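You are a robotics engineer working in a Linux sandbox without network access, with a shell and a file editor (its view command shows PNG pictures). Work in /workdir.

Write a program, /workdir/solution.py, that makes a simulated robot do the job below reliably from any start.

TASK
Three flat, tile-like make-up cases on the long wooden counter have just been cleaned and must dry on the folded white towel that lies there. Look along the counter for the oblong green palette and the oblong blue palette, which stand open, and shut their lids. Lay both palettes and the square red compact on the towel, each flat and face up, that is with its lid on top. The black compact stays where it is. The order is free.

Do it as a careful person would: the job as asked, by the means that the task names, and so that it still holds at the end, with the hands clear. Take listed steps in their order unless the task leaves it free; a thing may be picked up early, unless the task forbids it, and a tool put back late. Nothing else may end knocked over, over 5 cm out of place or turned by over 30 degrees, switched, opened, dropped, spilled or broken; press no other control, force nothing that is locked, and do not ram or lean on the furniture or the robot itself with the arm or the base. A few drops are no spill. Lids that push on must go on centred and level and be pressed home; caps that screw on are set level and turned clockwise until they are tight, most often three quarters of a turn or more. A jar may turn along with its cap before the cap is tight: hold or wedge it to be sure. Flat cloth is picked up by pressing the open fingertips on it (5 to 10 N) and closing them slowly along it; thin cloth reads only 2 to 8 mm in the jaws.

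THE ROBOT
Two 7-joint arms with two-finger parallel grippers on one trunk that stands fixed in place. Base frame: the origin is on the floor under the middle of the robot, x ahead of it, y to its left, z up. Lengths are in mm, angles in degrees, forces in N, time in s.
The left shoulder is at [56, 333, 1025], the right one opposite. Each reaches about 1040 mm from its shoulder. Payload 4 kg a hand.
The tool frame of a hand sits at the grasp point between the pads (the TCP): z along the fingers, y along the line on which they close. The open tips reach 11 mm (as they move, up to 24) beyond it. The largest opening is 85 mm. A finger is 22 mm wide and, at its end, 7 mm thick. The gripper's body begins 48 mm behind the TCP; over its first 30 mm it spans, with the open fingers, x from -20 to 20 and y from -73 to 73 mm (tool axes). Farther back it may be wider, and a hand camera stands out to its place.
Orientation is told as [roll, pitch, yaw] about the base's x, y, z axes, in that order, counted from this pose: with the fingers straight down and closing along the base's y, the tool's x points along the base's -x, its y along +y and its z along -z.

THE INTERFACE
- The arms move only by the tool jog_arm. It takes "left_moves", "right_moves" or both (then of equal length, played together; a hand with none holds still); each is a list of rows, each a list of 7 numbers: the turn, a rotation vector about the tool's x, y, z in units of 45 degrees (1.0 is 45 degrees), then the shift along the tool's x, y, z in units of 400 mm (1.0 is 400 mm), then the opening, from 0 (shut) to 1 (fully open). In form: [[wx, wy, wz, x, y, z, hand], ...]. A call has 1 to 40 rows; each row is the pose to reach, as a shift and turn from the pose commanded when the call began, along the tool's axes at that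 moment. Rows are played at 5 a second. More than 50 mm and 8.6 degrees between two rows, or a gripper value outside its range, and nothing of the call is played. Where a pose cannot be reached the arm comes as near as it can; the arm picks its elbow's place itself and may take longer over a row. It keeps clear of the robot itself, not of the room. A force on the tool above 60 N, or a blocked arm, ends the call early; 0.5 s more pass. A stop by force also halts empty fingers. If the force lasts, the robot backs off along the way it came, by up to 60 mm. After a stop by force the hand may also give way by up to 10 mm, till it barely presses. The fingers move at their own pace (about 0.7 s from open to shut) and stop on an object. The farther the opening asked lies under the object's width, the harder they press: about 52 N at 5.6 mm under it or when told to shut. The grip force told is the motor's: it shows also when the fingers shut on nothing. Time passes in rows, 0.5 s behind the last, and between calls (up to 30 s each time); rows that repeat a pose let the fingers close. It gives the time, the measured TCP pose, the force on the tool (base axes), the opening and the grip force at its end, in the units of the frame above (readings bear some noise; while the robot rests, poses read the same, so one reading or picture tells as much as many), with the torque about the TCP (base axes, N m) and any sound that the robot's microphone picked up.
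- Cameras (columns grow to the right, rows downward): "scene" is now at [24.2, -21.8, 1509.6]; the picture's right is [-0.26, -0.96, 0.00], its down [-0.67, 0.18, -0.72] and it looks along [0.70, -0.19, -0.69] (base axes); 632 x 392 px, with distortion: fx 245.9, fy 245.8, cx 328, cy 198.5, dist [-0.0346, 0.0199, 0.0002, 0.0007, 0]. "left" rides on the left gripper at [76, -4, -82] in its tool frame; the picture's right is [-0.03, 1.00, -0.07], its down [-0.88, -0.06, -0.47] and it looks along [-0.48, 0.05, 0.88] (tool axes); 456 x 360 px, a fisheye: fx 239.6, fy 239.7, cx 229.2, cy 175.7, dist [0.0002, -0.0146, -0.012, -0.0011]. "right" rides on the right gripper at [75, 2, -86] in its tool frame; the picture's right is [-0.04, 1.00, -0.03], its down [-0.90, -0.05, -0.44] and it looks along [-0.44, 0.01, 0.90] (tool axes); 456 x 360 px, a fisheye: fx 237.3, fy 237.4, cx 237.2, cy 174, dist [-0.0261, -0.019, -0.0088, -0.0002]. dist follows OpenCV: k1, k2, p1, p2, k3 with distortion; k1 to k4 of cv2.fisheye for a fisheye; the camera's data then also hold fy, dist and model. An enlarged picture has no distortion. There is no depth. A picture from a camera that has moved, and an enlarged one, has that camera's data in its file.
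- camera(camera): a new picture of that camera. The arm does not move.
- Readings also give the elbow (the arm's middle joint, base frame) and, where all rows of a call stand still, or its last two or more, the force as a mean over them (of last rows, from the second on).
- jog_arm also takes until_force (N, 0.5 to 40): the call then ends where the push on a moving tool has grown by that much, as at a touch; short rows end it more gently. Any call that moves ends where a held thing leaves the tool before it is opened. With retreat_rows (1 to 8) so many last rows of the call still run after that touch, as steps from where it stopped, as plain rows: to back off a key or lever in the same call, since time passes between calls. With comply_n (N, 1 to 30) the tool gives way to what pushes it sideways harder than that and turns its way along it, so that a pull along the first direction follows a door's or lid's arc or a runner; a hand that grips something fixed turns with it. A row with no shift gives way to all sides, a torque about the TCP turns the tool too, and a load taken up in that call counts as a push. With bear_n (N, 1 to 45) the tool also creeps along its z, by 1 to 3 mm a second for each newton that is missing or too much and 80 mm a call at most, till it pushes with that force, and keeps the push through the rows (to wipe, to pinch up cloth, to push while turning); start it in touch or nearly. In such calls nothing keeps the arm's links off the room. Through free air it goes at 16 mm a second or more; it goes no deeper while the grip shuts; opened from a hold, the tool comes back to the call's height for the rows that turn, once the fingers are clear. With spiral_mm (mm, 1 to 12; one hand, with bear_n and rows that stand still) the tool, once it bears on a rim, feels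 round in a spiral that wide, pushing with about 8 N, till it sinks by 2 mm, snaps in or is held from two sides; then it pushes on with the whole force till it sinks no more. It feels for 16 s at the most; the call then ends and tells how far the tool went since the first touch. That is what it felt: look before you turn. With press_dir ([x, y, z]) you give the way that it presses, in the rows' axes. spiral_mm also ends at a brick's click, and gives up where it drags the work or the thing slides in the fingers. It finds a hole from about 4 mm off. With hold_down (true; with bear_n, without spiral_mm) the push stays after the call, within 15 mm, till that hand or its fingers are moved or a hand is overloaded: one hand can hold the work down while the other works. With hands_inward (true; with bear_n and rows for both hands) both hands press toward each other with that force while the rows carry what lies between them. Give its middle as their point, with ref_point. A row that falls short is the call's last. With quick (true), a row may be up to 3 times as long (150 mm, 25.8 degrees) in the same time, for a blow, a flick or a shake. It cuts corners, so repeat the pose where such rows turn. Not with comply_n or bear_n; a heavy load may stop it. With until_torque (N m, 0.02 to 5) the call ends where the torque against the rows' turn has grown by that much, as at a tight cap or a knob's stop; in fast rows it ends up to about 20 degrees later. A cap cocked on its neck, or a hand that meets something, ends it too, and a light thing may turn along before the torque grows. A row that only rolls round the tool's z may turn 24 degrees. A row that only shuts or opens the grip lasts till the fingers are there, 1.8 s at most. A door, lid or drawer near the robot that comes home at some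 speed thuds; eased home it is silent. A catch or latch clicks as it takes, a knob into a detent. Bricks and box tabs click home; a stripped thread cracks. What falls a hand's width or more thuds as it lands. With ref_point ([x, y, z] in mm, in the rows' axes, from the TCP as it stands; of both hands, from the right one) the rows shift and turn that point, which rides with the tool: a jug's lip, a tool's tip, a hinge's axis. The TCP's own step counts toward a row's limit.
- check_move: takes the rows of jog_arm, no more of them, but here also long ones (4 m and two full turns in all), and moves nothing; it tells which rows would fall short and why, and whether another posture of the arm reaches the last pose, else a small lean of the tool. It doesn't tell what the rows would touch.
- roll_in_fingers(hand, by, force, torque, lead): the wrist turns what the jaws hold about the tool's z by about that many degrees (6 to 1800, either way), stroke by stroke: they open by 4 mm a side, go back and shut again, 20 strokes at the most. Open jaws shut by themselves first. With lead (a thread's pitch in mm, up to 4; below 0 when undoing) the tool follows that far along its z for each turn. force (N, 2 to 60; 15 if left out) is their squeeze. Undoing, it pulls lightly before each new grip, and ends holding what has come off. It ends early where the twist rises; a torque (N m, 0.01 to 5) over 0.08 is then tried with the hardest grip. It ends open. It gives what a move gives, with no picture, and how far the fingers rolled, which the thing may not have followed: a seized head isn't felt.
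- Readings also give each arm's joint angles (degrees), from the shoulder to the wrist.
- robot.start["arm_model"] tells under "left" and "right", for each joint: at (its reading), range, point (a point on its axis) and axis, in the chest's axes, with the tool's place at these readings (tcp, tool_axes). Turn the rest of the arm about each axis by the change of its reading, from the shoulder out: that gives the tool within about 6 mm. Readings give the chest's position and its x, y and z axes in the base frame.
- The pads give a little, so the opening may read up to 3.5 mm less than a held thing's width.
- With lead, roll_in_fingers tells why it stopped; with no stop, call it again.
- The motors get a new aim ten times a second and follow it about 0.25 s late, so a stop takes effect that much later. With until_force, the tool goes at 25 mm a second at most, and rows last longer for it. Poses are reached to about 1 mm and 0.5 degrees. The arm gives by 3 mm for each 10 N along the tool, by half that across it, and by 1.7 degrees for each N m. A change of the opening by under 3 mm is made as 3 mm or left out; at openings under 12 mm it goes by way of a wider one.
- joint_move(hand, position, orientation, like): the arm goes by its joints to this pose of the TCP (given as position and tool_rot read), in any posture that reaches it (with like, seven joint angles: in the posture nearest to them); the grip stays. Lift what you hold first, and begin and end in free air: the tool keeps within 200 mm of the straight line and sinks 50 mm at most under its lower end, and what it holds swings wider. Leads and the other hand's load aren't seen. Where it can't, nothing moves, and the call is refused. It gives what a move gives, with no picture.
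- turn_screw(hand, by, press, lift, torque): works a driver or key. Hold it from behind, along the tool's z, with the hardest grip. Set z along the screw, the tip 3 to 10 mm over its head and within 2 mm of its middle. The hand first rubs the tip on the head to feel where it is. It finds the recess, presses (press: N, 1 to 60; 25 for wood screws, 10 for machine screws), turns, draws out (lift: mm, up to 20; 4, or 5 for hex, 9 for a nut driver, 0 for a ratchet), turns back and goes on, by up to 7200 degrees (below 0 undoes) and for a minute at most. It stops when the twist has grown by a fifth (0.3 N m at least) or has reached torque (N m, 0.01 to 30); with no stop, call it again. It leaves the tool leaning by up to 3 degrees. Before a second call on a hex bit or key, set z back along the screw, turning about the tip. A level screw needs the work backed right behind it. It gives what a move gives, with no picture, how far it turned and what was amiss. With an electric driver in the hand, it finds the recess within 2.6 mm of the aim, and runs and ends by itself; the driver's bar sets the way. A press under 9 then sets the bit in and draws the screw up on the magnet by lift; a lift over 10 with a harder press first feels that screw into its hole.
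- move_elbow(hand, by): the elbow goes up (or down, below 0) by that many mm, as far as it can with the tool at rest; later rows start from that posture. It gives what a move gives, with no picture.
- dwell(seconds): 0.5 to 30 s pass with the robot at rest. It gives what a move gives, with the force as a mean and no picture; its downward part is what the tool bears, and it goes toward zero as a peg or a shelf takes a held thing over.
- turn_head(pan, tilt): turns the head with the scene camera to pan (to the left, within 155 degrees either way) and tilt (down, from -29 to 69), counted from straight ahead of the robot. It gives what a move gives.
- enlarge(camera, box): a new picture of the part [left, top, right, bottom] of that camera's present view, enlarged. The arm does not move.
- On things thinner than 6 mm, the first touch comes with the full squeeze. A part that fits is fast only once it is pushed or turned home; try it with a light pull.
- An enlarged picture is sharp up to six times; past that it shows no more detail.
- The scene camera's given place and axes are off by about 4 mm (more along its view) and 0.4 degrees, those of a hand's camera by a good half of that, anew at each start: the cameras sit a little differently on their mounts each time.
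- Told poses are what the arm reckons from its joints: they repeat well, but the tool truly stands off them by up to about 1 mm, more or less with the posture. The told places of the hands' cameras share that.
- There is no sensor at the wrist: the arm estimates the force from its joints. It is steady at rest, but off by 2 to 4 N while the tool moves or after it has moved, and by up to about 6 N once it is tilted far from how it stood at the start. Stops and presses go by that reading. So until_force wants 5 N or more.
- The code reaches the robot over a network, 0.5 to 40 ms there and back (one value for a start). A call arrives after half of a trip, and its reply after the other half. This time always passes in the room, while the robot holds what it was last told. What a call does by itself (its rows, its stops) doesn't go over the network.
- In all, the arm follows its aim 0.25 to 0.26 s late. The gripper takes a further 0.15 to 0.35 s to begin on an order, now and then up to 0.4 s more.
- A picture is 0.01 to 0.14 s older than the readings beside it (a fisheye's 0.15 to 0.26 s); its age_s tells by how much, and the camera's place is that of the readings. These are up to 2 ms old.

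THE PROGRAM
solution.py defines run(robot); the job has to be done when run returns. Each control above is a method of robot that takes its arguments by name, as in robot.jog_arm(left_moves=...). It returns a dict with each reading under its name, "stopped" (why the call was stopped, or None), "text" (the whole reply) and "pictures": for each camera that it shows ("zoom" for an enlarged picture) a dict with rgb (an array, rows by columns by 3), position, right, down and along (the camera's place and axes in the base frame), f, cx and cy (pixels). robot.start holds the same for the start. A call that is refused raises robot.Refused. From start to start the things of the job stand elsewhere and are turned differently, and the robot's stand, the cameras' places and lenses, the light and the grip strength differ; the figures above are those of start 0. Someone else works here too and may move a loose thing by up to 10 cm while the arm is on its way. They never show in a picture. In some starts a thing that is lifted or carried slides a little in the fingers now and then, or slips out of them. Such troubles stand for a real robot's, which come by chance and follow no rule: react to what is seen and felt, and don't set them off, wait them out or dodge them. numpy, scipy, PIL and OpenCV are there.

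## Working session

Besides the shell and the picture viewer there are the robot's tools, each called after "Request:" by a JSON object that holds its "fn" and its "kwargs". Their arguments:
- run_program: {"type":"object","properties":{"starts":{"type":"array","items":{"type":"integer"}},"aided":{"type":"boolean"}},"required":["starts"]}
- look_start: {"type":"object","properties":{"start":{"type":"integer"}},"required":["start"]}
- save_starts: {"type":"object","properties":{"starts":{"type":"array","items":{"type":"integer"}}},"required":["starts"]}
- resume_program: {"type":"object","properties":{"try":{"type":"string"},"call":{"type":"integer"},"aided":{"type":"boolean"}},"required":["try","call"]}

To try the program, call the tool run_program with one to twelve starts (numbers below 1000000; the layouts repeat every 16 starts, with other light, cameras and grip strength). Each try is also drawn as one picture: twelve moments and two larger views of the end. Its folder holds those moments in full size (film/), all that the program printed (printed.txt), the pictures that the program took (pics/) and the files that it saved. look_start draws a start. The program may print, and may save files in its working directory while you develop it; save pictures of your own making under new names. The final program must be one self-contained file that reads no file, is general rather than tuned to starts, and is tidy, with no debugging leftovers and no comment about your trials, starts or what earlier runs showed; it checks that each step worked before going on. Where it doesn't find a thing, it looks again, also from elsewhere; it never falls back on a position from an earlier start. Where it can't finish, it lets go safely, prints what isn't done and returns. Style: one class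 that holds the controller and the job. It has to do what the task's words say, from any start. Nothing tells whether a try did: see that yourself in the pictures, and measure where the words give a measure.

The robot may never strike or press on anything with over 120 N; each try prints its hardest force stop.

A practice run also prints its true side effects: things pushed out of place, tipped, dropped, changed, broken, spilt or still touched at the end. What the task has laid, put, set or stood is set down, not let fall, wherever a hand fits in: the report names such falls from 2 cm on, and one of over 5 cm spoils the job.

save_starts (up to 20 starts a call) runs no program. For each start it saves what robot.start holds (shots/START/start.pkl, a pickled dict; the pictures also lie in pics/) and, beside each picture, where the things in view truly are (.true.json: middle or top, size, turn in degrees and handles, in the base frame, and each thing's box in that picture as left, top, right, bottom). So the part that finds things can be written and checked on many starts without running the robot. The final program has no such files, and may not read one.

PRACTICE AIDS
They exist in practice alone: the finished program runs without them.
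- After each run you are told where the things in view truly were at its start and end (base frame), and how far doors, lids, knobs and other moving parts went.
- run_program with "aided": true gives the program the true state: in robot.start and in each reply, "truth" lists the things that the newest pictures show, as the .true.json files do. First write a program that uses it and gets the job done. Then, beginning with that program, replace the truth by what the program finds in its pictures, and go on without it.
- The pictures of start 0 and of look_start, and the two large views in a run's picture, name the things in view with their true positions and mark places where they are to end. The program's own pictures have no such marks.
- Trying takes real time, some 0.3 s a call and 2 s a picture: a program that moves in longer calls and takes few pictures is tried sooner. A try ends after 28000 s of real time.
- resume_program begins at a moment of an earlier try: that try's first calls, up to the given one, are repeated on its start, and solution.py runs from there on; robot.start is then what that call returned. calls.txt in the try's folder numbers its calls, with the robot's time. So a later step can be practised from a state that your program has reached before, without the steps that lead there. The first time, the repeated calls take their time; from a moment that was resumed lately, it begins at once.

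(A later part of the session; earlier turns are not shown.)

View /workdir/v/m0.png

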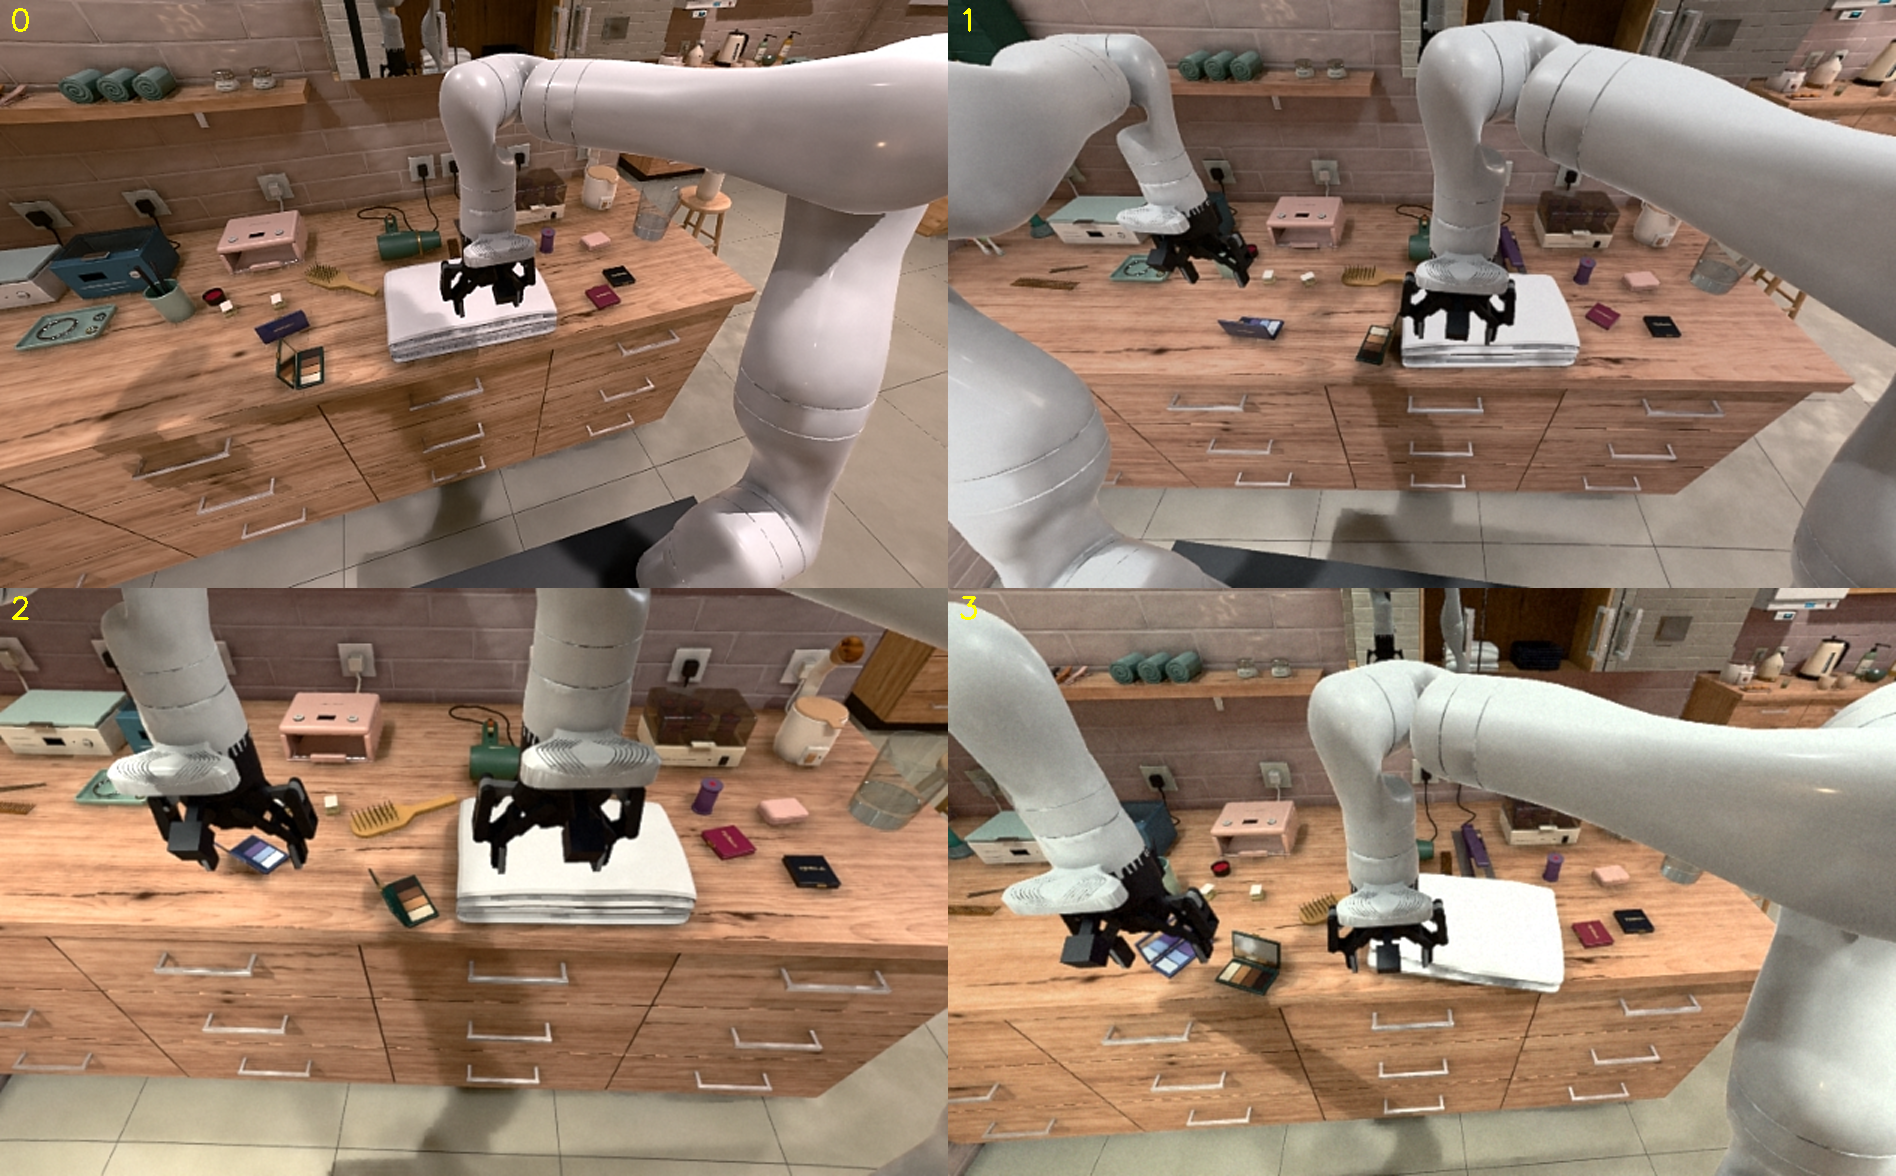

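View /workdir/v/m1.png

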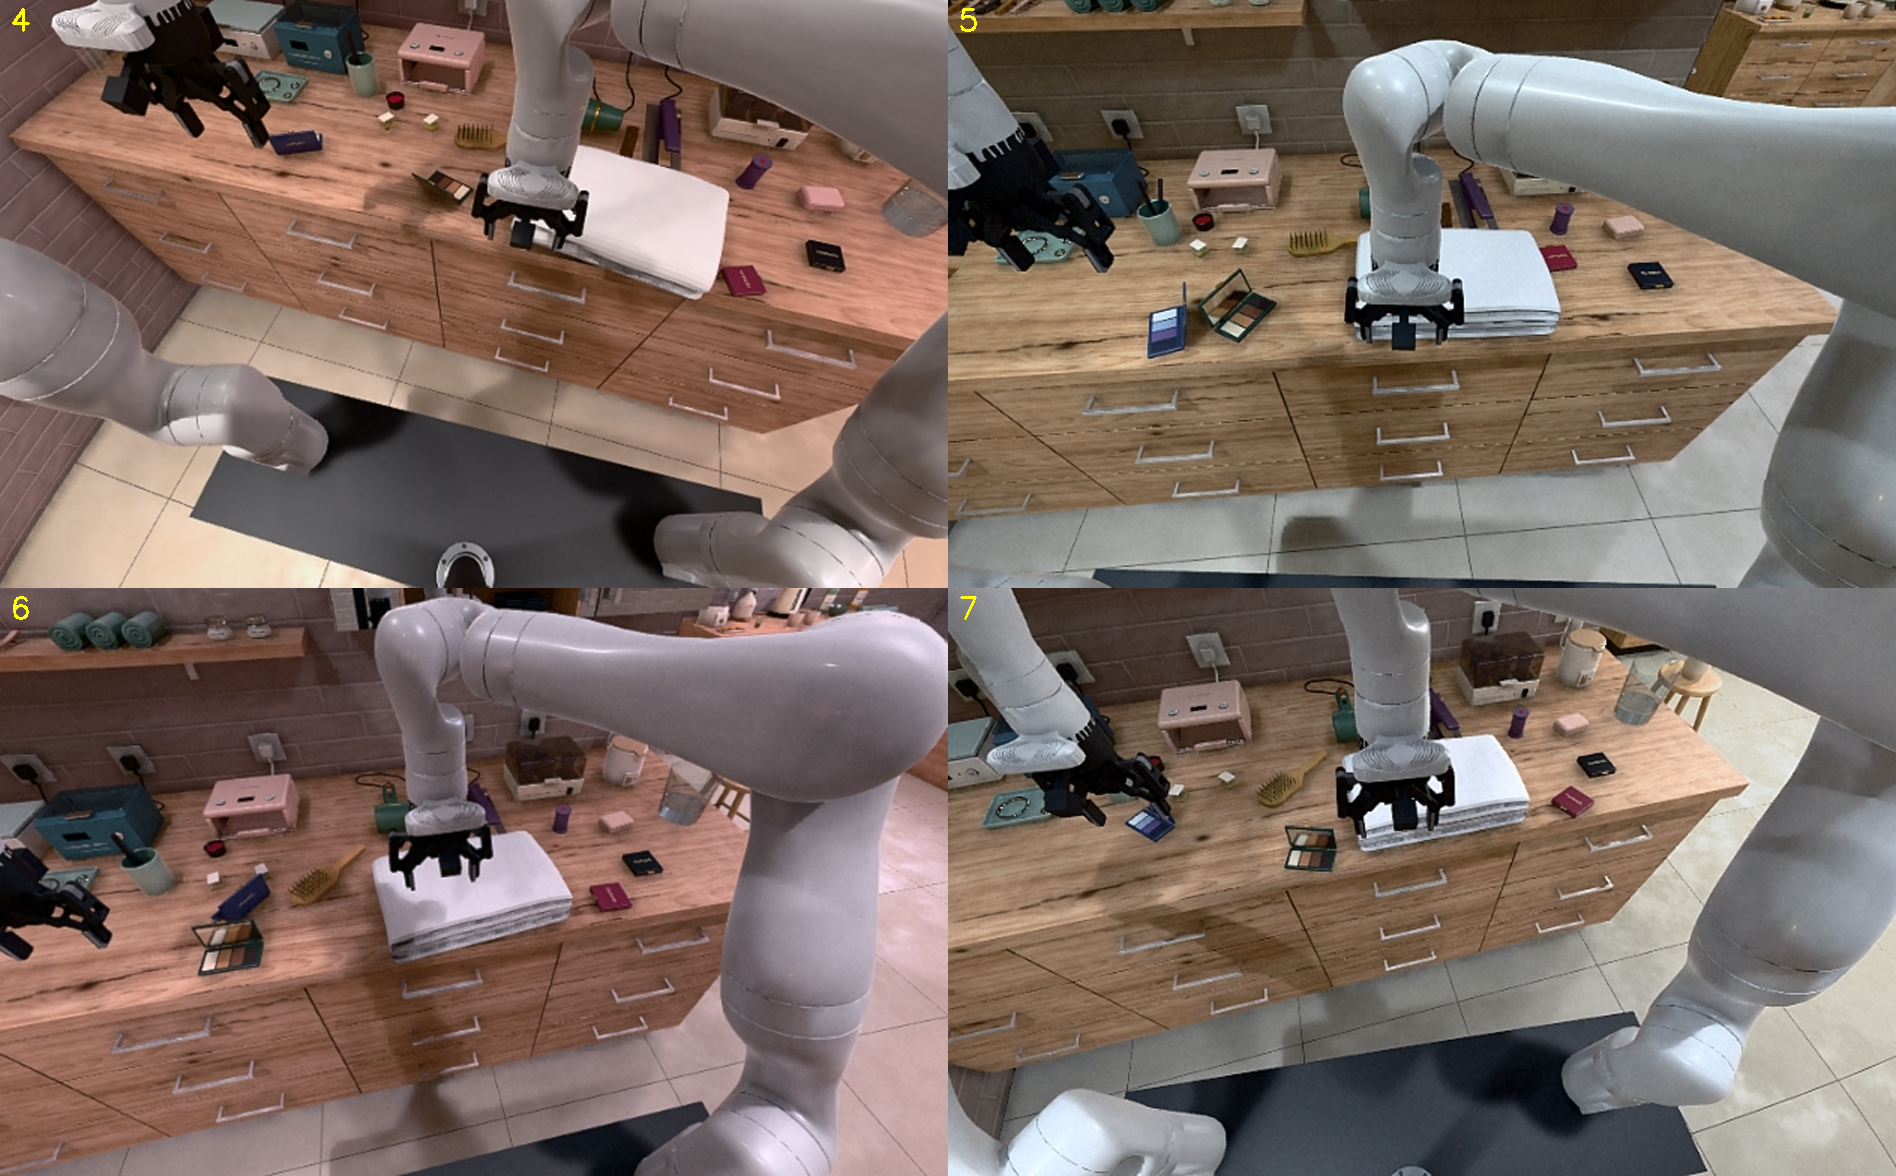

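View /workdir/v/m3.png

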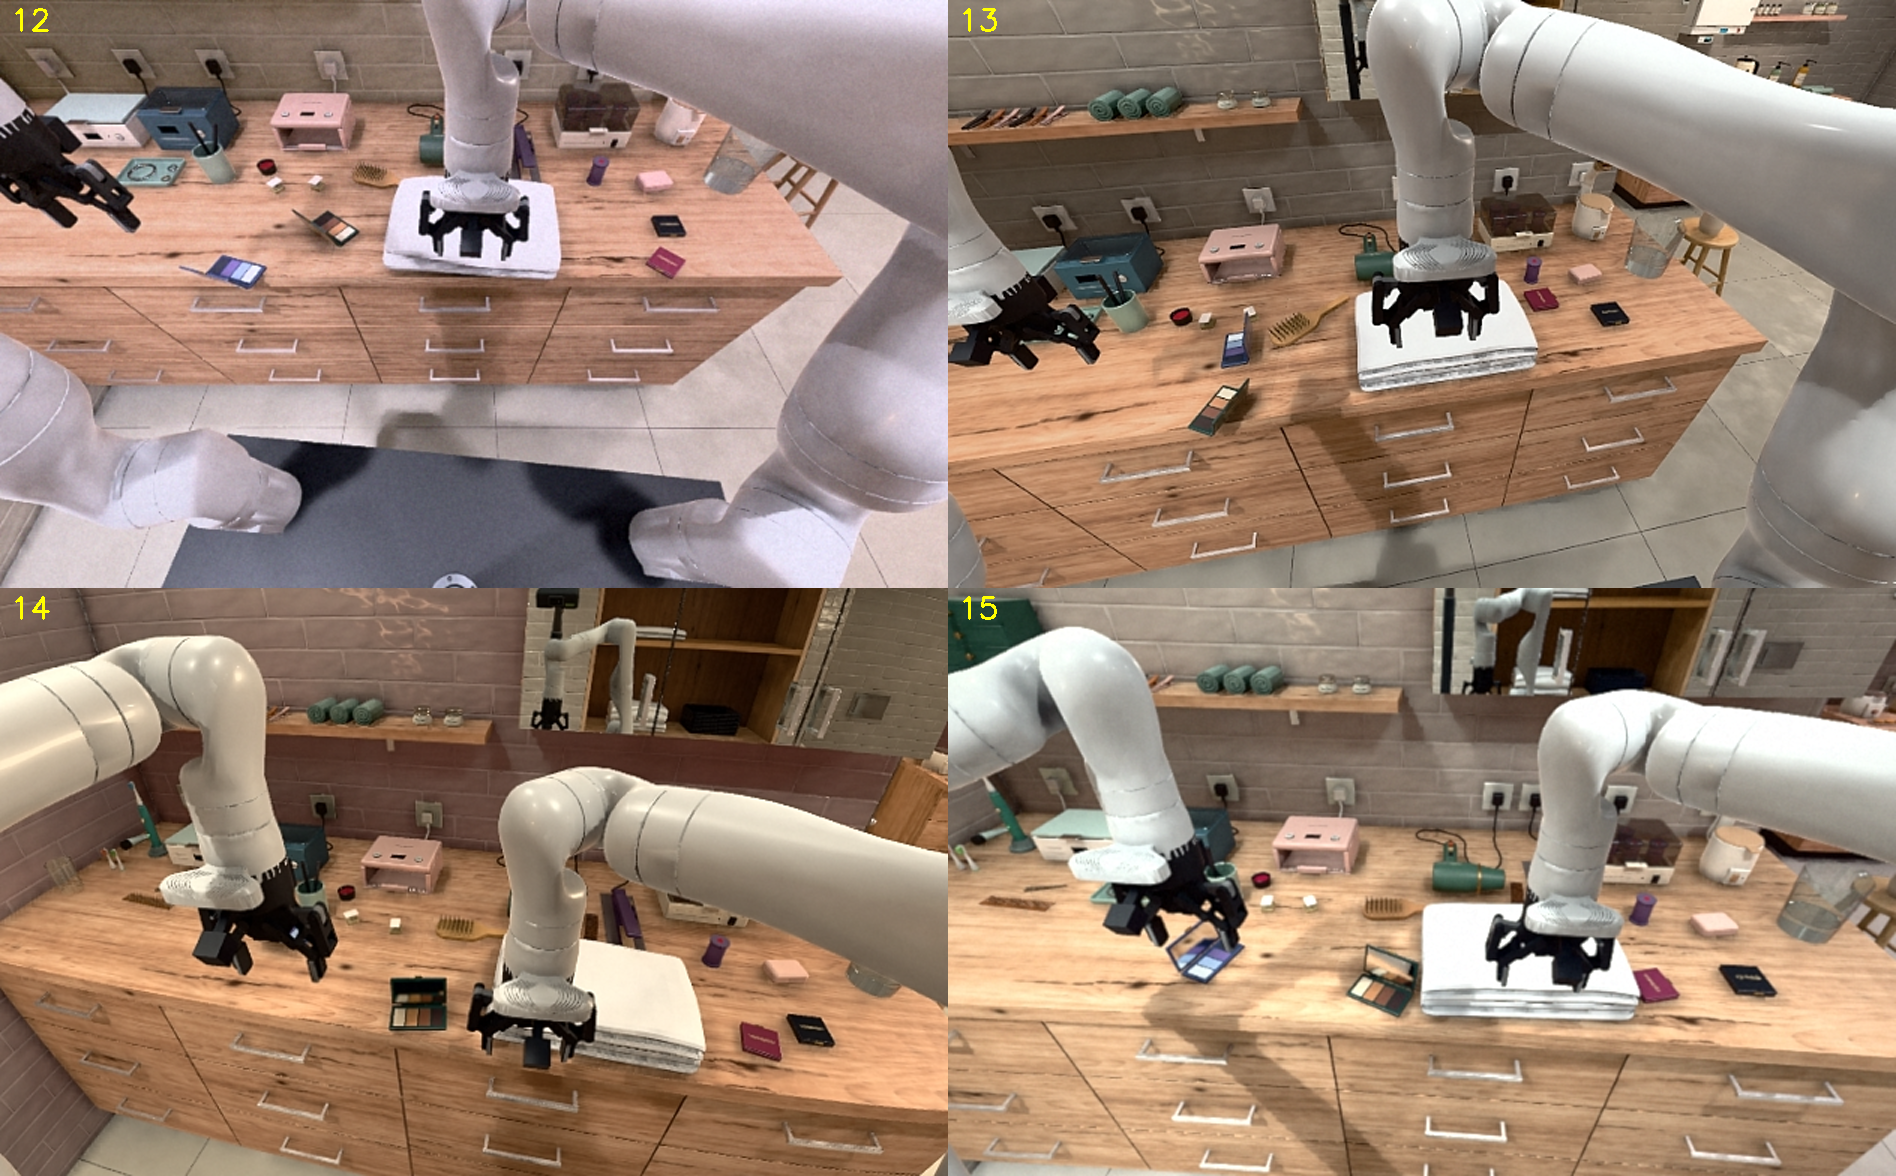

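Request:
{"fn": "save_starts", "kwargs": {"starts": [16,17,18,19,20,21,22,23,24,25,26,27,28,29,30,31,32,48,1001,50003]}}

```text
shots/16: start.pkl, pics/000_scene.true.json, pics/000_right.true.json, pics/000_left.true.json
shots/17: start.pkl, pics/000_scene.true.json, pics/000_right.true.json, pics/000_left.true.json
shots/18: start.pkl, pics/000_scene.true.json, pics/000_right.true.json, pics/000_left.true.json
shots/19: start.pkl, pics/000_scene.true.json, pics/000_right.true.json, pics/000_left.true.json
shots/20: start.pkl, pics/000_scene.true.json, pics/000_right.true.json, pics/000_left.true.json
shots/21: start.pkl, pics/000_scene.true.json, pics/000_right.true.json, pics/000_left.true.json
shots/22: start.pkl, pics/000_scene.true.json, pics/000_right.true.json, pics/000_left.true.json
shots/23: start.pkl, pics/000_scene.true.json, pics/000_right.true.json, pics/000_left.true.json
shots/24: start.pkl, pics/000_scene.true.json, pics/000_right.true.json, pics/000_left.true.json
shots/25: start.pkl, pics/000_scene.true.json, pics/000_right.true.json, pics/000_left.true.json
shots/26: start.pkl, pics/000_scene.true.json, pics/000_right.true.json, pics/000_left.true.json
shots/27: start.pkl, pics/000_scene.true.json, pics/000_right.true.json, pics/000_left.true.json
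shots/28: start.pkl, pics/000_scene.true.json, pics/000_right.true.json, pics/000_left.true.json
shots/29: start.pkl, pics/000_scene.true.json, pics/000_right.true.json, pics/000_left.true.json
shots/30: start.pkl, pics/000_scene.true.json, pics/000_right.true.json, pics/000_left.true.json
shots/31: start.pkl, pics/000_scene.true.json, pics/000_right.true.json, pics/000_left.true.json
shots/32: start.pkl, pics/000_scene.true.json, pics/000_right.true.json, pics/000_left.true.json
shots/48: start.pkl, pics/000_scene.true.json, pics/000_right.true.json, pics/000_left.true.json
shots/1001: start.pkl, pics/000_scene.true.json, pics/000_right.true.json, pics/000_left.true.json
shots/50003: start.pkl, pics/000_scene.true.json, pics/000_right.true.json, pics/000_left.true.json
```

```bash
cd /workdir; python3 -c "
import json,pickle
for s in [0,16,32,48,1,17,2,18,3,19,50003,4,20,9,25,1001,12,28,14,30]:
    d=pickle.load(open(f'shots/{s}/start.pkl','rb'))
    print('---',s,d['left_position'],d['left_joint angles'],d['right_joint angles'],d['head pan, tilt'],[(p['f'],p['rgb'].shape[:2]) for p in d['pictures'].values()])
    seen={}
    for c in ['scene','left','right']:
        t=json.load(open(f'shots/{s}/pics/000_{c}.true.json'))['things']
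        for o in t:
            if 'pal' in o['name'] or 'compact' in o['name'] or 'towel' in o['name']:
                seen[str([o['name'][:6],o['centre'],o.get('size'),o.get('yaw'),o.get('tilt'),o.get('now')]).replace(', None','')]=1
    print(*seen)
"
```

```text
--- 0 [258.0, 614.0, 1095.6] [-55.2, 4.7, 0.1, 92.5, 0.0, 82.9, -124.6] [6.4, 19.2, -30.9, 79.2, 9.7, 84.2, 143.2] [-15.2, 43.9] [(245.9, (392, 632)), (237.3, (360, 456)), (239.6, (360, 456))]
['green ', [583.0, 275.0, 877.0], 104.2] ['eye sh', [586.0, 238.0, 846.0], [103.0, 56.0, 8.0], 4.0, 0] ['folded', [668.0, -128.0, 886.0]] ['blue e', [694.0, 296.0, 879.0], 92.9] ['eye sh', [724.0, 307.0, 846.0], [103.0, 56.0, 8.0], 110.0, 0] ['powder', [621.0, -479.0, 847.0], [67.0, 67.0, 9.0], 97.0, 0]
--- 16 [490.3, 322.4, 1073.8] [32.3, 19.3, 45.2, 82.9, -13.6, 83.5, -167.1] [28.6, 8.6, -9.4, 75.7, 1.4, 95.9, 142.3] [-0.2, 49.6] [(341.9, (392, 632)), (245.7, (360, 456)), (246.0, (360, 456))]
['green ', [583.0, 275.0, 877.0], 104.2] ['eye sh', [586.0, 238.0, 846.0], [103.0, 56.0, 8.0], 4.0, 0] ['folded', [668.0, -128.0, 886.0]] ['blue e', [694.0, 296.0, 879.0], 92.9] ['eye sh', [724.0, 307.0, 846.0], [103.0, 56.0, 8.0], 110.0, 0] ['powder', [621.0, -479.0, 847.0], [67.0, 67.0, 9.0], 97.0, 0]
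--- 32 [382.9, 254.3, 1149.1] [-27.8, 4.9, -44.8, 84.0, 3.5, 92.5, 163.3] [15.5, 20.5, -22.6, 73.7, 7.8, 87.2, 142.9] [-3.3, 50.0] [(322.0, (392, 632)), (256.2, (360, 456)), (224.2, (360, 456))]
['green ', [583.0, 275.0, 877.0], 104.2] ['eye sh', [586.0, 238.0, 846.0], [103.0, 56.0, 8.0], 4.0, 0] ['folded', [668.0, -128.0, 886.0]] ['blue e', [694.0, 296.0, 879.0], 92.9] ['eye sh', [724.0, 307.0, 846.0], [103.0, 56.0, 8.0], 110.0, 0] ['powder', [621.0, -479.0, 847.0], [67.0, 67.0, 9.0], 97.0, 0]
--- 48 [451.9, 303.3, 1095.2] [127.6, -30.5, 91.4, 86.9, 30.6, 91.8, 145.1] [35.1, 16.2, -9.2, 86.8, 2.7, 77.1, 135.6] [1.3, 38.0] [(246.8, (392, 632)), (249.8, (360, 456)), (257.0, (360, 456))]
['green ', [583.0, 275.0, 877.0], 104.2] ['eye sh', [586.0, 238.0, 846.0], [103.0, 56.0, 8.0], 4.0, 0] ['folded', [668.0, -128.0, 886.0]] ['blue e', [694.0, 296.0, 879.0], 92.9] ['eye sh', [724.0, 307.0, 846.0], [103.0, 56.0, 8.0], 110.0, 0] ['powder', [621.0, -479.0, 847.0], [67.0, 67.0, 9.0], 97.0, 0]
--- 1 [485.6, 420.4, 1083.6] [8.6, 17.7, 29.5, 80.1, -8.7, 84.5, -159.4] [48.8, 20.2, 3.7, 68.6, -1.2, 91.2, 134.7] [6.6, 44.6] [(249.9, (392, 632)), (228.5, (360, 456)), (235.4, (360, 456))]
['green ', [567.0, 140.0, 871.0], 100.0] ['eye sh', [572.0, 177.0, 837.0], [111.0, 60.0, 8.0], 173.0, 0] ['folded', [658.0, -64.0, 877.0]] ['blue e', [551.0, 471.0, 871.0], 100.0] ['eye sh', [589.0, 470.0, 837.0], [111.0, 60.0, 8.0], 89.0, 0] ['powder', [724.0, -367.0, 837.0], [64.0, 64.0, 8.0], 50.0, 0]
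--- 17 [351.2, 296.5, 1153.5] [115.0, -33.8, 60.3, 90.9, 30.1, 105.2, 129.2] [40.4, 16.7, -4.1, 73.7, 1.1, 89.6, 135.6] [3.8, 41.9] [(348.0, (392, 632)), (240.1, (360, 456)), (234.1, (360, 456))]
['green ', [567.0, 140.0, 871.0], 100.0] ['eye sh', [572.0, 177.0, 837.0], [111.0, 60.0, 8.0], 173.0, 0] ['folded', [658.0, -64.0, 877.0]] ['blue e', [551.0, 471.0, 871.0], 100.0] ['eye sh', [589.0, 470.0, 837.0], [111.0, 60.0, 8.0], 89.0, 0] ['powder', [724.0, -367.0, 837.0], [64.0, 64.0, 8.0], 50.0, 0]
--- 2 [409.7, 209.6, 1124.1] [-2.8, 9.1, -26.0, 83.2, 3.9, 88.6, 157.0] [36.4, 10.1, -1.6, 75.0, 0.3, 95.0, 141.8] [-2.0, 46.4] [(337.6, (392, 632)), (228.0, (360, 456)), (233.1, (360, 456))]
['green ', [569.0, 108.0, 867.0], 111.2] ['eye sh', [586.0, 71.0, 837.0], [104.0, 57.0, 8.0], 26.0, 0] ['folded', [650.0, -197.0, 877.0]] ['blue e', [675.0, 385.0, 867.0], 114.9] ['eye sh', [709.0, 360.0, 837.0], [104.0, 57.0, 8.0], 54.0, 0] ['powder', [707.0, -525.0, 838.0], [72.0, 72.0, 10.0], -167.0, 0]
--- 18 [467.5, 277.0, 1094.5] [-6.5, 14.5, -18.4, 81.5, 4.6, 84.7, 168.3] [0.2, 19.5, -37.9, 81.6, 11.9, 82.9, 142.0] [-3.5, 43.0] [(354.5, (392, 632)), (237.4, (360, 456)), (241.6, (360, 456))]
['green ', [569.0, 108.0, 867.0], 111.2] ['eye sh', [586.0, 71.0, 837.0], [104.0, 57.0, 8.0], 26.0, 0] ['folded', [650.0, -197.0, 877.0]] ['blue e', [675.0, 385.0, 867.0], 114.9] ['eye sh', [709.0, 360.0, 837.0], [104.0, 57.0, 8.0], 54.0, 0] ['powder', [707.0, -525.0, 838.0], [72.0, 72.0, 10.0], -167.0, 0]
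--- 3 [375.4, 266.0, 1126.8] [123.7, -34.4, 67.6, 92.2, 32.1, 100.5, 126.3] [45.7, 19.5, 0.1, 75.1, -0.1, 85.5, 134.4] [-5.5, 41.6] [(270.9, (392, 632)), (227.8, (360, 456)), (236.7, (360, 456))]
['green ', [610.0, 271.0, 867.0], 112.4] ['eye sh', [568.0, 289.0, 835.0], [114.0, 62.0, 8.0], -113.0, 0] ['folded', [624.0, -172.0, 874.0]] ['blue e', [660.0, 470.0, 871.0], 91.4] ['eye sh', [641.0, 441.0, 835.0], [114.0, 62.0, 8.0], -34.0, 0] ['powder', [615.0, -458.0, 835.0], [69.0, 69.0, 9.0], -176.0, 0]
--- 19 [377.7, 262.9, 1147.9] [113.7, -18.2, 79.0, 88.0, 18.0, 95.2, 146.4] [45.0, 18.7, -0.3, 69.6, 0.1, 91.6, 134.8] [3.7, 51.2] [(279.3, (392, 632)), (254.1, (360, 456)), (235.3, (360, 456))]
['green ', [610.0, 272.0, 867.0], 112.4] ['eye sh', [568.0, 289.0, 835.0], [114.0, 62.0, 8.0], -113.0, 0] ['folded', [624.0, -172.0, 874.0]] ['blue e', [660.0, 470.0, 871.0], 91.4] ['eye sh', [640.0, 441.0, 835.0], [114.0, 62.0, 8.0], -34.0, 0] ['powder', [615.0, -458.0, 835.0], [69.0, 69.0, 9.0], -176.0, 0]
--- 50003 [445.2, 311.5, 1097.3] [125.1, -27.0, 94.2, 87.6, 27.0, 90.2, 149.7] [43.3, 17.5, -1.1, 67.4, 0.3, 95.1, 135.8] [-5.6, 56.0] [(301.8, (392, 632)), (247.2, (360, 456)), (240.4, (360, 456))]
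['green ', [610.0, 272.0, 867.0], 112.4] ['eye sh', [568.0, 289.0, 835.0], [114.0, 62.0, 8.0], -113.0, 0] ['folded', [624.0, -172.0, 874.0]] ['blue e', [660.0, 470.0, 871.0], 91.4] ['eye sh', [640.0, 441.0, 835.0], [114.0, 62.0, 8.0], -34.0, 0] ['powder', [615.0, -458.0, 835.0], [69.0, 69.0, 9.0], -176.0, 0]
--- 4 [356.1, 410.6, 1161.1] [-15.4, -0.8, 0.2, 86.2, -0.1, 94.7, -164.5] [49.3, 22.7, 2.4, 78.2, -1.0, 79.0, 132.9] [13.7, 60.1] [(260.9, (392, 632)), (237.4, (360, 456)), (235.3, (360, 456))]
['green ', [603.0, 228.0, 870.0], 114.1] ['eye sh', [643.0, 212.0, 840.0], [106.0, 58.0, 8.0], 69.0, 0] ['folded', [612.0, -158.0, 880.0]] ['blue e', [667.0, 587.0, 873.0], 97.3] ['eye sh', [698.0, 601.0, 840.0], [106.0, 58.0, 8.0], 114.0, 0] ['powder', [535.0, -410.0, 840.0], [63.0, 63.0, 8.0], 18.0, 0]
--- 20 [398.9, 441.5, 1162.9] [30.0, 7.4, 57.4, 80.1, -6.3, 95.8, -153.4] [48.9, 22.0, 1.6, 70.2, -0.6, 87.8, 132.6] [-1.0, 46.9] [(281.4, (392, 632)), (235.0, (360, 456)), (224.2, (360, 456))]
['green ', [603.0, 228.0, 870.0], 114.1] ['eye sh', [643.0, 212.0, 840.0], [106.0, 58.0, 8.0], 69.0, 0] ['folded', [612.0, -158.0, 880.0]] ['blue e', [667.0, 587.0, 873.0], 97.3] ['eye sh', [698.0, 601.0, 840.0], [106.0, 58.0, 8.0], 114.0, 0] ['powder', [535.0, -410.0, 840.0], [63.0, 63.0, 8.0], 18.0, 0]
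--- 9 [480.6, 404.0, 1080.0] [29.1, 21.2, 57.8, 82.9, -17.9, 85.6, -151.7] [24.1, 16.6, -25.8, 66.4, 7.1, 98.5, 132.0] [-6.7, 53.0] [(328.0, (392, 632)), (253.2, (360, 456)), (253.0, (360, 456))]
['green ', [609.0, 216.0, 871.0], 95.6] ['eye sh', [574.0, 208.0, 836.0], [110.0, 60.0, 8.0], -78.0, 0] ['folded', [688.0, -97.0, 876.0]] ['blue e', [592.0, 313.0, 871.0], 88.8] ['eye sh', [580.0, 342.0, 836.0], [110.0, 60.0, 8.0], -158.0, 0] ['powder', [730.0, -362.0, 837.0], [67.0, 67.0, 9.0], 107.0, 0]
--- 25 [496.1, 402.5, 1103.7] [23.6, 21.6, 51.1, 76.0, -16.6, 90.0, -154.6] [42.9, 17.3, -1.5, 69.9, 0.4, 92.9, 135.8] [-10.4, 49.0] [(309.1, (392, 632)), (233.4, (360, 456)), (232.7, (360, 456))]
['green ', [609.0, 216.0, 871.0], 95.6] ['eye sh', [574.0, 208.0, 836.0], [110.0, 60.0, 8.0], -78.0, 0] ['folded', [688.0, -97.0, 876.0]] ['blue e', [592.0, 313.0, 871.0], 88.8] ['eye sh', [580.0, 342.0, 836.0], [110.0, 60.0, 8.0], -158.0, 0] ['powder', [730.0, -362.0, 837.0], [67.0, 67.0, 9.0], 107.0, 0]
--- 1001 [405.9, 361.8, 1112.5] [110.6, -33.4, 75.2, 91.1, 32.5, 97.1, 146.4] [11.1, 20.1, -27.9, 70.9, 9.2, 91.1, 142.5] [-11.5, 53.9] [(260.0, (392, 632)), (248.2, (360, 456)), (247.0, (360, 456))]
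['green ', [609.0, 216.0, 871.0], 95.6] ['eye sh', [574.0, 208.0, 836.0], [110.0, 60.0, 8.0], -78.0, 0] ['folded', [688.0, -97.0, 876.0]] ['blue e', [592.0, 313.0, 871.0], 88.8] ['eye sh', [580.0, 342.0, 836.0], [110.0, 60.0, 8.0], -158.0, 0] ['powder', [730.0, -362.0, 837.0], [67.0, 67.0, 9.0], 107.0, 0]
--- 12 [346.2, 526.9, 1128.8] [-15.6, 4.2, 21.2, 87.2, -1.6, 88.9, -143.2] [47.9, 21.2, 1.3, 72.4, -0.5, 86.5, 133.3] [5.1, 55.0] [(243.1, (392, 632)), (238.6, (360, 456)), (237.6, (360, 456))]
['green ', [600.0, 383.0, 873.0], 105.5] ['eye sh', [636.0, 360.0, 838.0], [118.0, 64.0, 9.0], 57.0, 0] ['folded', [632.0, 16.0, 878.0]] ['blue e', [440.0, 550.0, 872.0], 110.4] ['eye sh', [485.0, 540.0, 838.0], [118.0, 64.0, 9.0], 78.0, 0] ['powder', [592.0, -425.0, 838.0], [64.0, 64.0, 8.0], -128.0, 0]
--- 28 [380.9, 480.6, 1171.4] [1.1, 5.6, 30.5, 78.2, -2.9, 96.9, -151.0] [47.5, 22.1, -0.4, 73.6, 0.1, 84.3, 132.1] [3.8, 51.0] [(269.1, (392, 632)), (229.1, (360, 456)), (231.1, (360, 456))]
['green ', [600.0, 383.0, 873.0], 105.5] ['eye sh', [636.0, 360.0, 838.0], [118.0, 64.0, 9.0], 57.0, 0] ['folded', [632.0, 16.0, 878.0]] ['blue e', [440.0, 550.0, 872.0], 110.4] ['eye sh', [485.0, 540.0, 838.0], [118.0, 64.0, 9.0], 78.0, 0] ['powder', [592.0, -425.0, 838.0], [64.0, 64.0, 8.0], -128.0, 0]
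--- 14 [376.8, 263.7, 1160.1] [-1.4, 1.8, -13.5, 83.8, 0.4, 94.4, 167.9] [38.2, 16.9, -6.5, 83.3, 1.9, 79.8, 135.2] [7.0, 34.2] [(291.4, (392, 632)), (243.1, (360, 456)), (230.6, (360, 456))]
['green ', [626.0, 159.0, 871.0], 103.3] ['eye sh', [587.0, 154.0, 837.0], [111.0, 60.0, 8.0], -82.0, 0] ['folded', [660.0, -177.0, 877.0]] ['blue e', [750.0, 524.0, 868.0], 115.0] ['eye sh', [795.0, 515.0, 837.0], [111.0, 60.0, 8.0], 79.0, 0] ['powder', [602.0, -499.0, 838.0], [65.0, 65.0, 9.0], 73.0, 0]
--- 30 [453.0, 433.0, 1087.6] [34.9, 22.9, 74.2, 85.5, -22.0, 88.1, -141.4] [18.6, 21.8, -20.8, 70.4, 7.6, 89.1, 141.9] [4.1, 41.5] [(321.5, (392, 632)), (250.2, (360, 456)), (239.6, (360, 456))]
['green ', [626.0, 159.0, 871.0], 103.3] ['eye sh', [587.0, 154.0, 837.0], [111.0, 60.0, 8.0], -82.0, 0] ['folded', [660.0, -177.0, 877.0]] ['blue e', [750.0, 524.0, 868.0], 115.0] ['eye sh', [795.0, 515.0, 837.0], [111.0, 60.0, 8.0], 79.0, 0] ['powder', [602.0, -499.0, 838.0], [65.0, 65.0, 9.0], 73.0, 0]
```

Request:
{"fn": "look_start", "kwargs": {"start": 1}}

```text
clock: 0.0
left_position: [485.6, 420.4, 1083.6]
left_tool_rot: [0.0, 0.0, 0.0]
left_ft_force: [0.0, 0.0, 0.0]
left_wrist_torque: [0.0, 0.0, 0.0]
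left_opening: 85.3
left_finger_force: 0.2
left_joint angles: [8.6, 17.7, 29.5, 80.1, -8.7, 84.5, -159.4]
left_elbow: [190.0, 316.9, 1425.1]
right_position: [376.0, 4.3, 1116.7]
right_tool_rot: [0.0, 0.0, 0.0]
right_ft_force: [0.0, 0.0, 0.0]
right_wrist_torque: [0.0, 0.0, 0.0]
right_opening: 85.3
right_finger_force: 0.0
right_joint angles: [48.8, 20.2, 3.7, 68.6, -1.2, 91.2, 134.7]
right_elbow: [160.0, -224.0, 1419.9]
chest position: [-0.1, -0.3, 1024.7]
chest axes: [[1.0, 0.0001, 0.0], [-0.0001, 1.0, 0.0], [0.0, 0.0, 1.0]]
head pan, tilt: [6.6, 44.6]
pictures: runs/003_start1/pics/000_scene.png, runs/003_start1/pics/000_right.png, runs/003_start1/pics/000_left.png
```

```bash
cd /workdir; mkdir -p dev; cat > dev/probe_base.py <<'EOF'
import numpy as np, pickle, time
from scipy.spatial.transform import Rotation as Rot
R0=np.diag([-1.,1,-1])
def rot(yaw): return Rot.from_euler('z',yaw,degrees=True).as_matrix()@R0
def tip(w): return 11+np.sqrt(57.5**2-(37-(85.4-w)/2)**2)-44
class P:
    def __init__(s,robot):
        s.r=robot; s.st=dict(robot.start); s.truth={}; s.pics=[]; s.note(robot.start)
        s.open={'left':85.,'right':85.}
    def note(s,rep):
        s.st.update(rep)
        t=rep.get('truth')
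        if t:
            t=t['things'] if isinstance(t,dict) else t
            for o in t:
                n=o['name']
                if n in('eye shadow palette','powder compact'): n+=str([round(c/30) for c in o['centre'][:2]])
                s.truth[n]=o
        return rep
    def pose(s,h):
        return np.array(s.st[h+'_position']),Rot.from_euler('xyz',s.st[h+'_tool_rot'],degrees=True).as_matrix()@R0
    def yaw(s,h): return s.st[h+'_tool_rot'][2]%360
    def path(s,h,pts,yaw=None,w=None,step=45,**kw):
        p0,R=s.pose(h); y0=s.yaw(h)
        if yaw is None: yaw=y0
        if w is not None: s.open[h]=w
        rows=[];a=p0;ya=y0
        for b in pts:
            b=np.array(b,float)
            n=max(1,int(np.ceil(max(np.linalg.norm(b-a)/step,abs(yaw-ya)/7.5))))
            for i in range(1,n+1):
                p=a+(b-a)*i/n; y=ya+(yaw-ya)*i/n
                rows.append([*(np.degrees(Rot.from_matrix(R.T@rot(y)).as_rotvec())/45),*(R.T@(p-p0)/400),s.open[h]/85])
            a=b;ya=yaw
        rep=s.note(s.r.jog_arm(**{h+'_moves':[[float(v) for v in r] for r in rows]},**kw))
        s.show(h,rep,np.round(b,1))
        return rep
    def show(s,h,rep,tag=''):
        print(rep['clock'],h,tag,'->',rep[h+'_position'],rep[h+'_tool_rot'],'F',rep[h+'_ft_force'],'w',rep[h+'_opening'],rep[h+'_finger_force'],'q',rep[h+'_joint angles'],rep['stopped'],{k:v for k,v in rep.items() if 'sound' in k or 'heard' in k})
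    def keep(s,tag,rep):
        s.note(rep)
        for c,p in rep['pictures'].items(): s.pics.append(dict(tag=tag,cam=c,pic=p,truth=rep.get('truth'),st={k:v for k,v in s.st.items() if k not in('pictures','truth','text','arm_model')}))
        return rep
    def save(s): pickle.dump(dict(pics=s.pics,truth=s.truth),open('data.pkl','wb'))
EOF
cat dev/probe_base.py > solution.py; cat >> solution.py <<'EOF'
def run(robot):
    s=P(robot)
    try: go(s,robot)
    finally: s.save()
def go(s,robot):
    print(type(robot.start['truth']))
    rep=s.note(robot.joint_move(hand='left',position=[280,640,1120],orientation=[0,0,180],like=[-55,5,0,90,0,85,55])); s.show('left',rep); print(rep['text'])
    rep=s.note(robot.joint_move(hand='right',position=[280,-640,1120],orientation=[0,0,180],like=[-55,5,0,90,0,85,55])); s.show('right',rep)
    rep=s.keep('head',robot.turn_head(pan=0,tilt=47)); print(rep['text'],rep.keys(),rep['pictures'].keys())
    rep=s.keep('zl',robot.enlarge(camera='scene',box=[100,130,330,270])); print(rep['text'],{k:(v if k!='rgb' else v.shape) for k,v in rep['pictures']['zoom'].items()})
    rep=s.keep('zr',robot.enlarge(camera='scene',box=[300,130,530,270]))
    lid=s.truth['green eye shadow palette lid']; print(lid)
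    piv=np.array(lid['pivot']); ax=np.array(lid['axis']); ax/=np.linalg.norm(ax); back=np.cross(ax,[0,0,1.]); up=np.array([0,0,1.])
    W=56;c=piv-back*W/2
    h='left'
    rep=s.keep('above',s.path(h,[c+[-35,0,160]],180)); print(rep['text'],rep['pictures'].keys())
    rep=s.keep('zabove',robot.enlarge(camera='left',box=[130,20,330,180])); print({k:(v if k!='rgb' else v.shape) for k,v in rep['pictures']['zoom'].items()})
    yaw=np.degrees(np.arctan2(ax[1],ax[0]))%180; yaw+=180*(yaw<90)
    a=np.radians(lid['now'])
    b0=-np.cos(a)*W+5+7+10
    s.path(h,[piv+back*b0+up*(80+24)],yaw,w=0)
    s.path(h,[piv+back*b0+up*(42+24)],step=15)
    for ang in [90,70,50,30,15]:
        t=np.radians(ang); r=43
        q=piv+back*(-r*np.cos(t)+5*np.sin(t)+7)+up*(r*np.sin(t)+5*np.cos(t)+24)
        s.keep('c',s.path(h,[q],step=6))
        s.note(robot.camera(camera='left'))
        print(ang,s.truth['green eye shadow palette lid'])
    for f in [6,12,25]:
        q[2]=piv[2]+24-6
        rep=s.path(h,[q],step=3,until_force=f); print(rep['text'])
        s.note(robot.camera(camera='left'))
        print(s.truth['green eye shadow palette lid'])
    s.path(h,[q+up*60])
    lid=s.truth['green eye shadow palette lid']; piv=np.array(lid['pivot']);c=piv-back*W/2
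    s.keep('above2',s.path(h,[c+[-35,0,160]],180,w=85))
    s.keep('zabove2',robot.enlarge(camera='left',box=[130,20,330,180]))
    s.path(h,[c+up*40],yaw,w=76)
    s.path(h,[c-up*5],step=3,until_force=6)
    p,_=s.pose(h)
    p=p+up*(tip(W)-tip(76)+2)
    s.path(h,[p])
    s.keep('grip',s.path(h,[p,p,p,p,p],w=W-5))
    s.path(h,[p+up*130],step=25)
    s.path(h,[[640,-20,p[2]+130]],yaw=180,step=35)
    s.keep('set',s.path(h,[[640,-20,p[2]+60]],step=3,until_force=6))
    p,_=s.pose(h)
    s.path(h,[p,p,p,p],w=72)
    s.keep('end',s.path(h,[p+up*100]))
EOF
```

```text
(no output)
```

Request:
{"fn": "run_program", "kwargs": {"starts": [0], "aided": true}}

```text
start 0: the program ran to its end; ended at 55 s after 37 calls; force stops 0; side effects: none; picture: runs/004_start0/film.png
truly, at the start (base frame, mm): green eye shadow palette lid middle [583.0, 275.0, 877.0], turned to 104.2 degrees (shut 0.0, open 115.0); eye shadow palette middle [586.0, 238.0, 846.0], turned 4.0 degrees; folded bath towel middle [668.0, -128.0, 886.0]; blue eye shadow palette lid middle [694.0, 296.0, 879.0], turned to 92.9 degrees (shut 0.0, open 115.0); eye shadow palette middle [724.0, 307.0, 846.0], turned 110.0 degrees; powder compact middle [621.0, -479.0, 847.0], turned 97.0 degrees
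truly, at the end (base frame, mm): green eye shadow palette lid middle [591.0, 204.0, 879.0], turned to 87.9 degrees (shut 0.0, open 115.0); eye shadow palette middle [592.0, 175.0, 846.0], turned 3.0 degrees; folded bath towel middle [668.0, -128.0, 886.0]; blue eye shadow palette lid middle [694.0, 296.0, 879.0], turned to 92.9 degrees (shut 0.0, open 115.0); eye shadow palette middle [724.0, 307.0, 846.0], turned 110.0 degrees; powder compact middle [621.0, -479.0, 847.0], turned 97.0 degrees; practice hair swatch middle [899.0, -144.0, 844.0], its own corners [[981.0, -162.0, 843.0], [980.0, -133.0, 843.0], [817.0, -130.0, 843.0], [818.0, -158.0, 843.0]], 100% lying open; hair dryer middle [1011.0, -20.0, 881.0], turned -89.0 degrees; hairbrush middle [855.0, 175.0, 858.0], turned 52.0 degrees; straightener arm middle [938.0, -224.0, 890.0], turned to 9.0 degrees (shut 9.0, open 0.0); grooming counter third top drawer middle [806.0, -34.0, 642.0], slid to 0.0 (shut 0.0, open 480.0); heat mat middle [955.0, -224.0, 844.0], turned 91.0 degrees; hair straightener middle [955.0, -233.0, 861.0], turned -89.0 degrees
truly, parts that move: green eye shadow palette lid turns from 0 (shut) to 115 (open) degrees: 104.2 at the start, 87.9 to 104.2 on the way, 87.9 at the end; blue eye shadow palette lid turns from 0 (shut) to 115 (open) degrees: 92.9 at the start, 92.9 to 92.9 on the way, 92.9 at the end; grooming counter second top drawer slides from 0 (shut) to 480 (open) mm: 0 at the start, 0 to 0 on the way, 0 at the end; grooming counter third top drawer slides from 0 (shut) to 480 (open) mm: 0 at the start, 0 to 0 on the way, 0 at the end; straightener arm turns from 9 (shut) to 0 (open) degrees: 9 at the start, 9 to 9 on the way, 9 at the end
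eft joints allow a turn about the tool's z of: [230.0, -200.0]
chest position: [0.0, 0.1, 1024.8]
chest axes: [[1.0, 0.0, 0.0], [0.0, 1.0, 0.0], [0.0, 0.0, 1.0]]
head pan, tilt: [0.0, 47.1]
stopped in row 7 (left hand): the force on the tool changed by as much as was asked; the commanded pose now lies on the row's line, as far along as the tool got
{'name': 'green eye shadow palette lid', 'centre': [590.0, 215.0, 879.0], 'handles': [[590.0, 217.0, 908.0]], 'moves': 'turns', 'axis': [-1.0, -0.08, 0.0], 'pivot': [590.0, 210.0, 850.0], 'now': 94.9, 'shut_open': [0.0, 115.0]}
34.0 left [586.3 232.8 928. ] -> [585.3, 233.2, 927.1] [-0.2, -0.4, -175.9] F [-1.3, -0.1, -1.2] w 0.0 41.9 q [3.3, 37.1, -12.4, 77.2, 8.1, 66.9, -20.6] None {}
35.4 left [ 557.   182.1 1010. ] -> [558.2, 181.0, 1010.5] [0.0, -0.2, -180.0] F [-1.5, 0.2, 0.9] w 85.1 0.0 q [8.6, 31.5, -14.0, 71.3, 7.4, 78.3, -22.2] None {}
36.5 left [592.  182.1 890. ] -> [592.1, 182.3, 890.2] [-0.2, -0.3, -176.0] F [-0.9, -0.7, -0.4] w 76.3 0.0 q [9.3, 41.5, -11.3, 76.2, 8.4, 63.5, -25.5] None {}
39.0 left [592.  182.1 845. ] -> [592.0, 182.4, 869.6] [0.2, 0.2, -176.0] F [-1.8, -1.6, 1.9] w 76.3 0.3 q [9.1, 42.4, -11.1, 78.6, 8.5, 59.5, -25.6] stopped in row 10 (left hand): the force on the tool changed by as much as was asked; the commanded pose now lies on the row's line, as far along as the tool got {}
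39.7 left [592.  182.4 877. ] -> [591.8, 182.8, 876.7] [0.3, 0.2, -176.0] F [0.3, -0.1, -0.8] w 76.3 0.1 q [9.0, 41.9, -11.2, 78.1, 8.3, 60.4, -25.4] None {}
41.2 left [592.  182.4 877. ] -> [592.0, 181.7, 876.9] [-0.2, -0.2, -176.1] F [-0.5, 0.6, -0.7] w 51.3 0.1 q [9.5, 42.3, -10.9, 77.2, 8.5, 61.5, -25.7] None {}
42.9 left [ 592.   182.4 1007. ] -> [591.2, 182.4, 1007.1] [-0.2, 0.2, -176.1] F [-1.5, 0.4, -0.8] w 51.3 0.0 q [9.8, 35.6, -11.2, 64.5, 6.9, 80.4, -24.0] None {}
46.7 left [ 640.  -20. 1007.] -> [639.3, -19.8, 1006.5] [0.1, 0.4, -179.7] F [-1.5, 0.7, -1.6] w 51.3 0.0 q [30.7, 66.7, -44.4, 2.1, 43.9, 111.4, -32.5] None {}
52.0 left [640. -20. 937.] -> [640.7, -20.3, 937.8] [0.0, -0.3, -179.8] F [-0.7, 1.2, 1.7] w 51.3 0.7 q [22.3, 65.6, -51.3, 25.8, 45.6, 97.4, -42.6] None {}
53.3 left [640.7 -20.3 937.8] -> [641.4, -20.4, 938.0] [0.0, -0.3, -179.8] F [-0.5, 0.1, 1.0] w 72.4 0.0 q [22.4, 65.7, -51.3, 25.4, 45.6, 97.6, -42.4] None {}
54.5 left [ 640.7  -20.3 1037.8] -> [639.5, -19.8, 1006.1] [0.1, 0.3, -179.8] F [0.5, 0.4, -0.8] w 72.4 0.1 q [31.0, 67.1, -47.4, 1.2, 47.1, 111.8, -32.1] None {}
```

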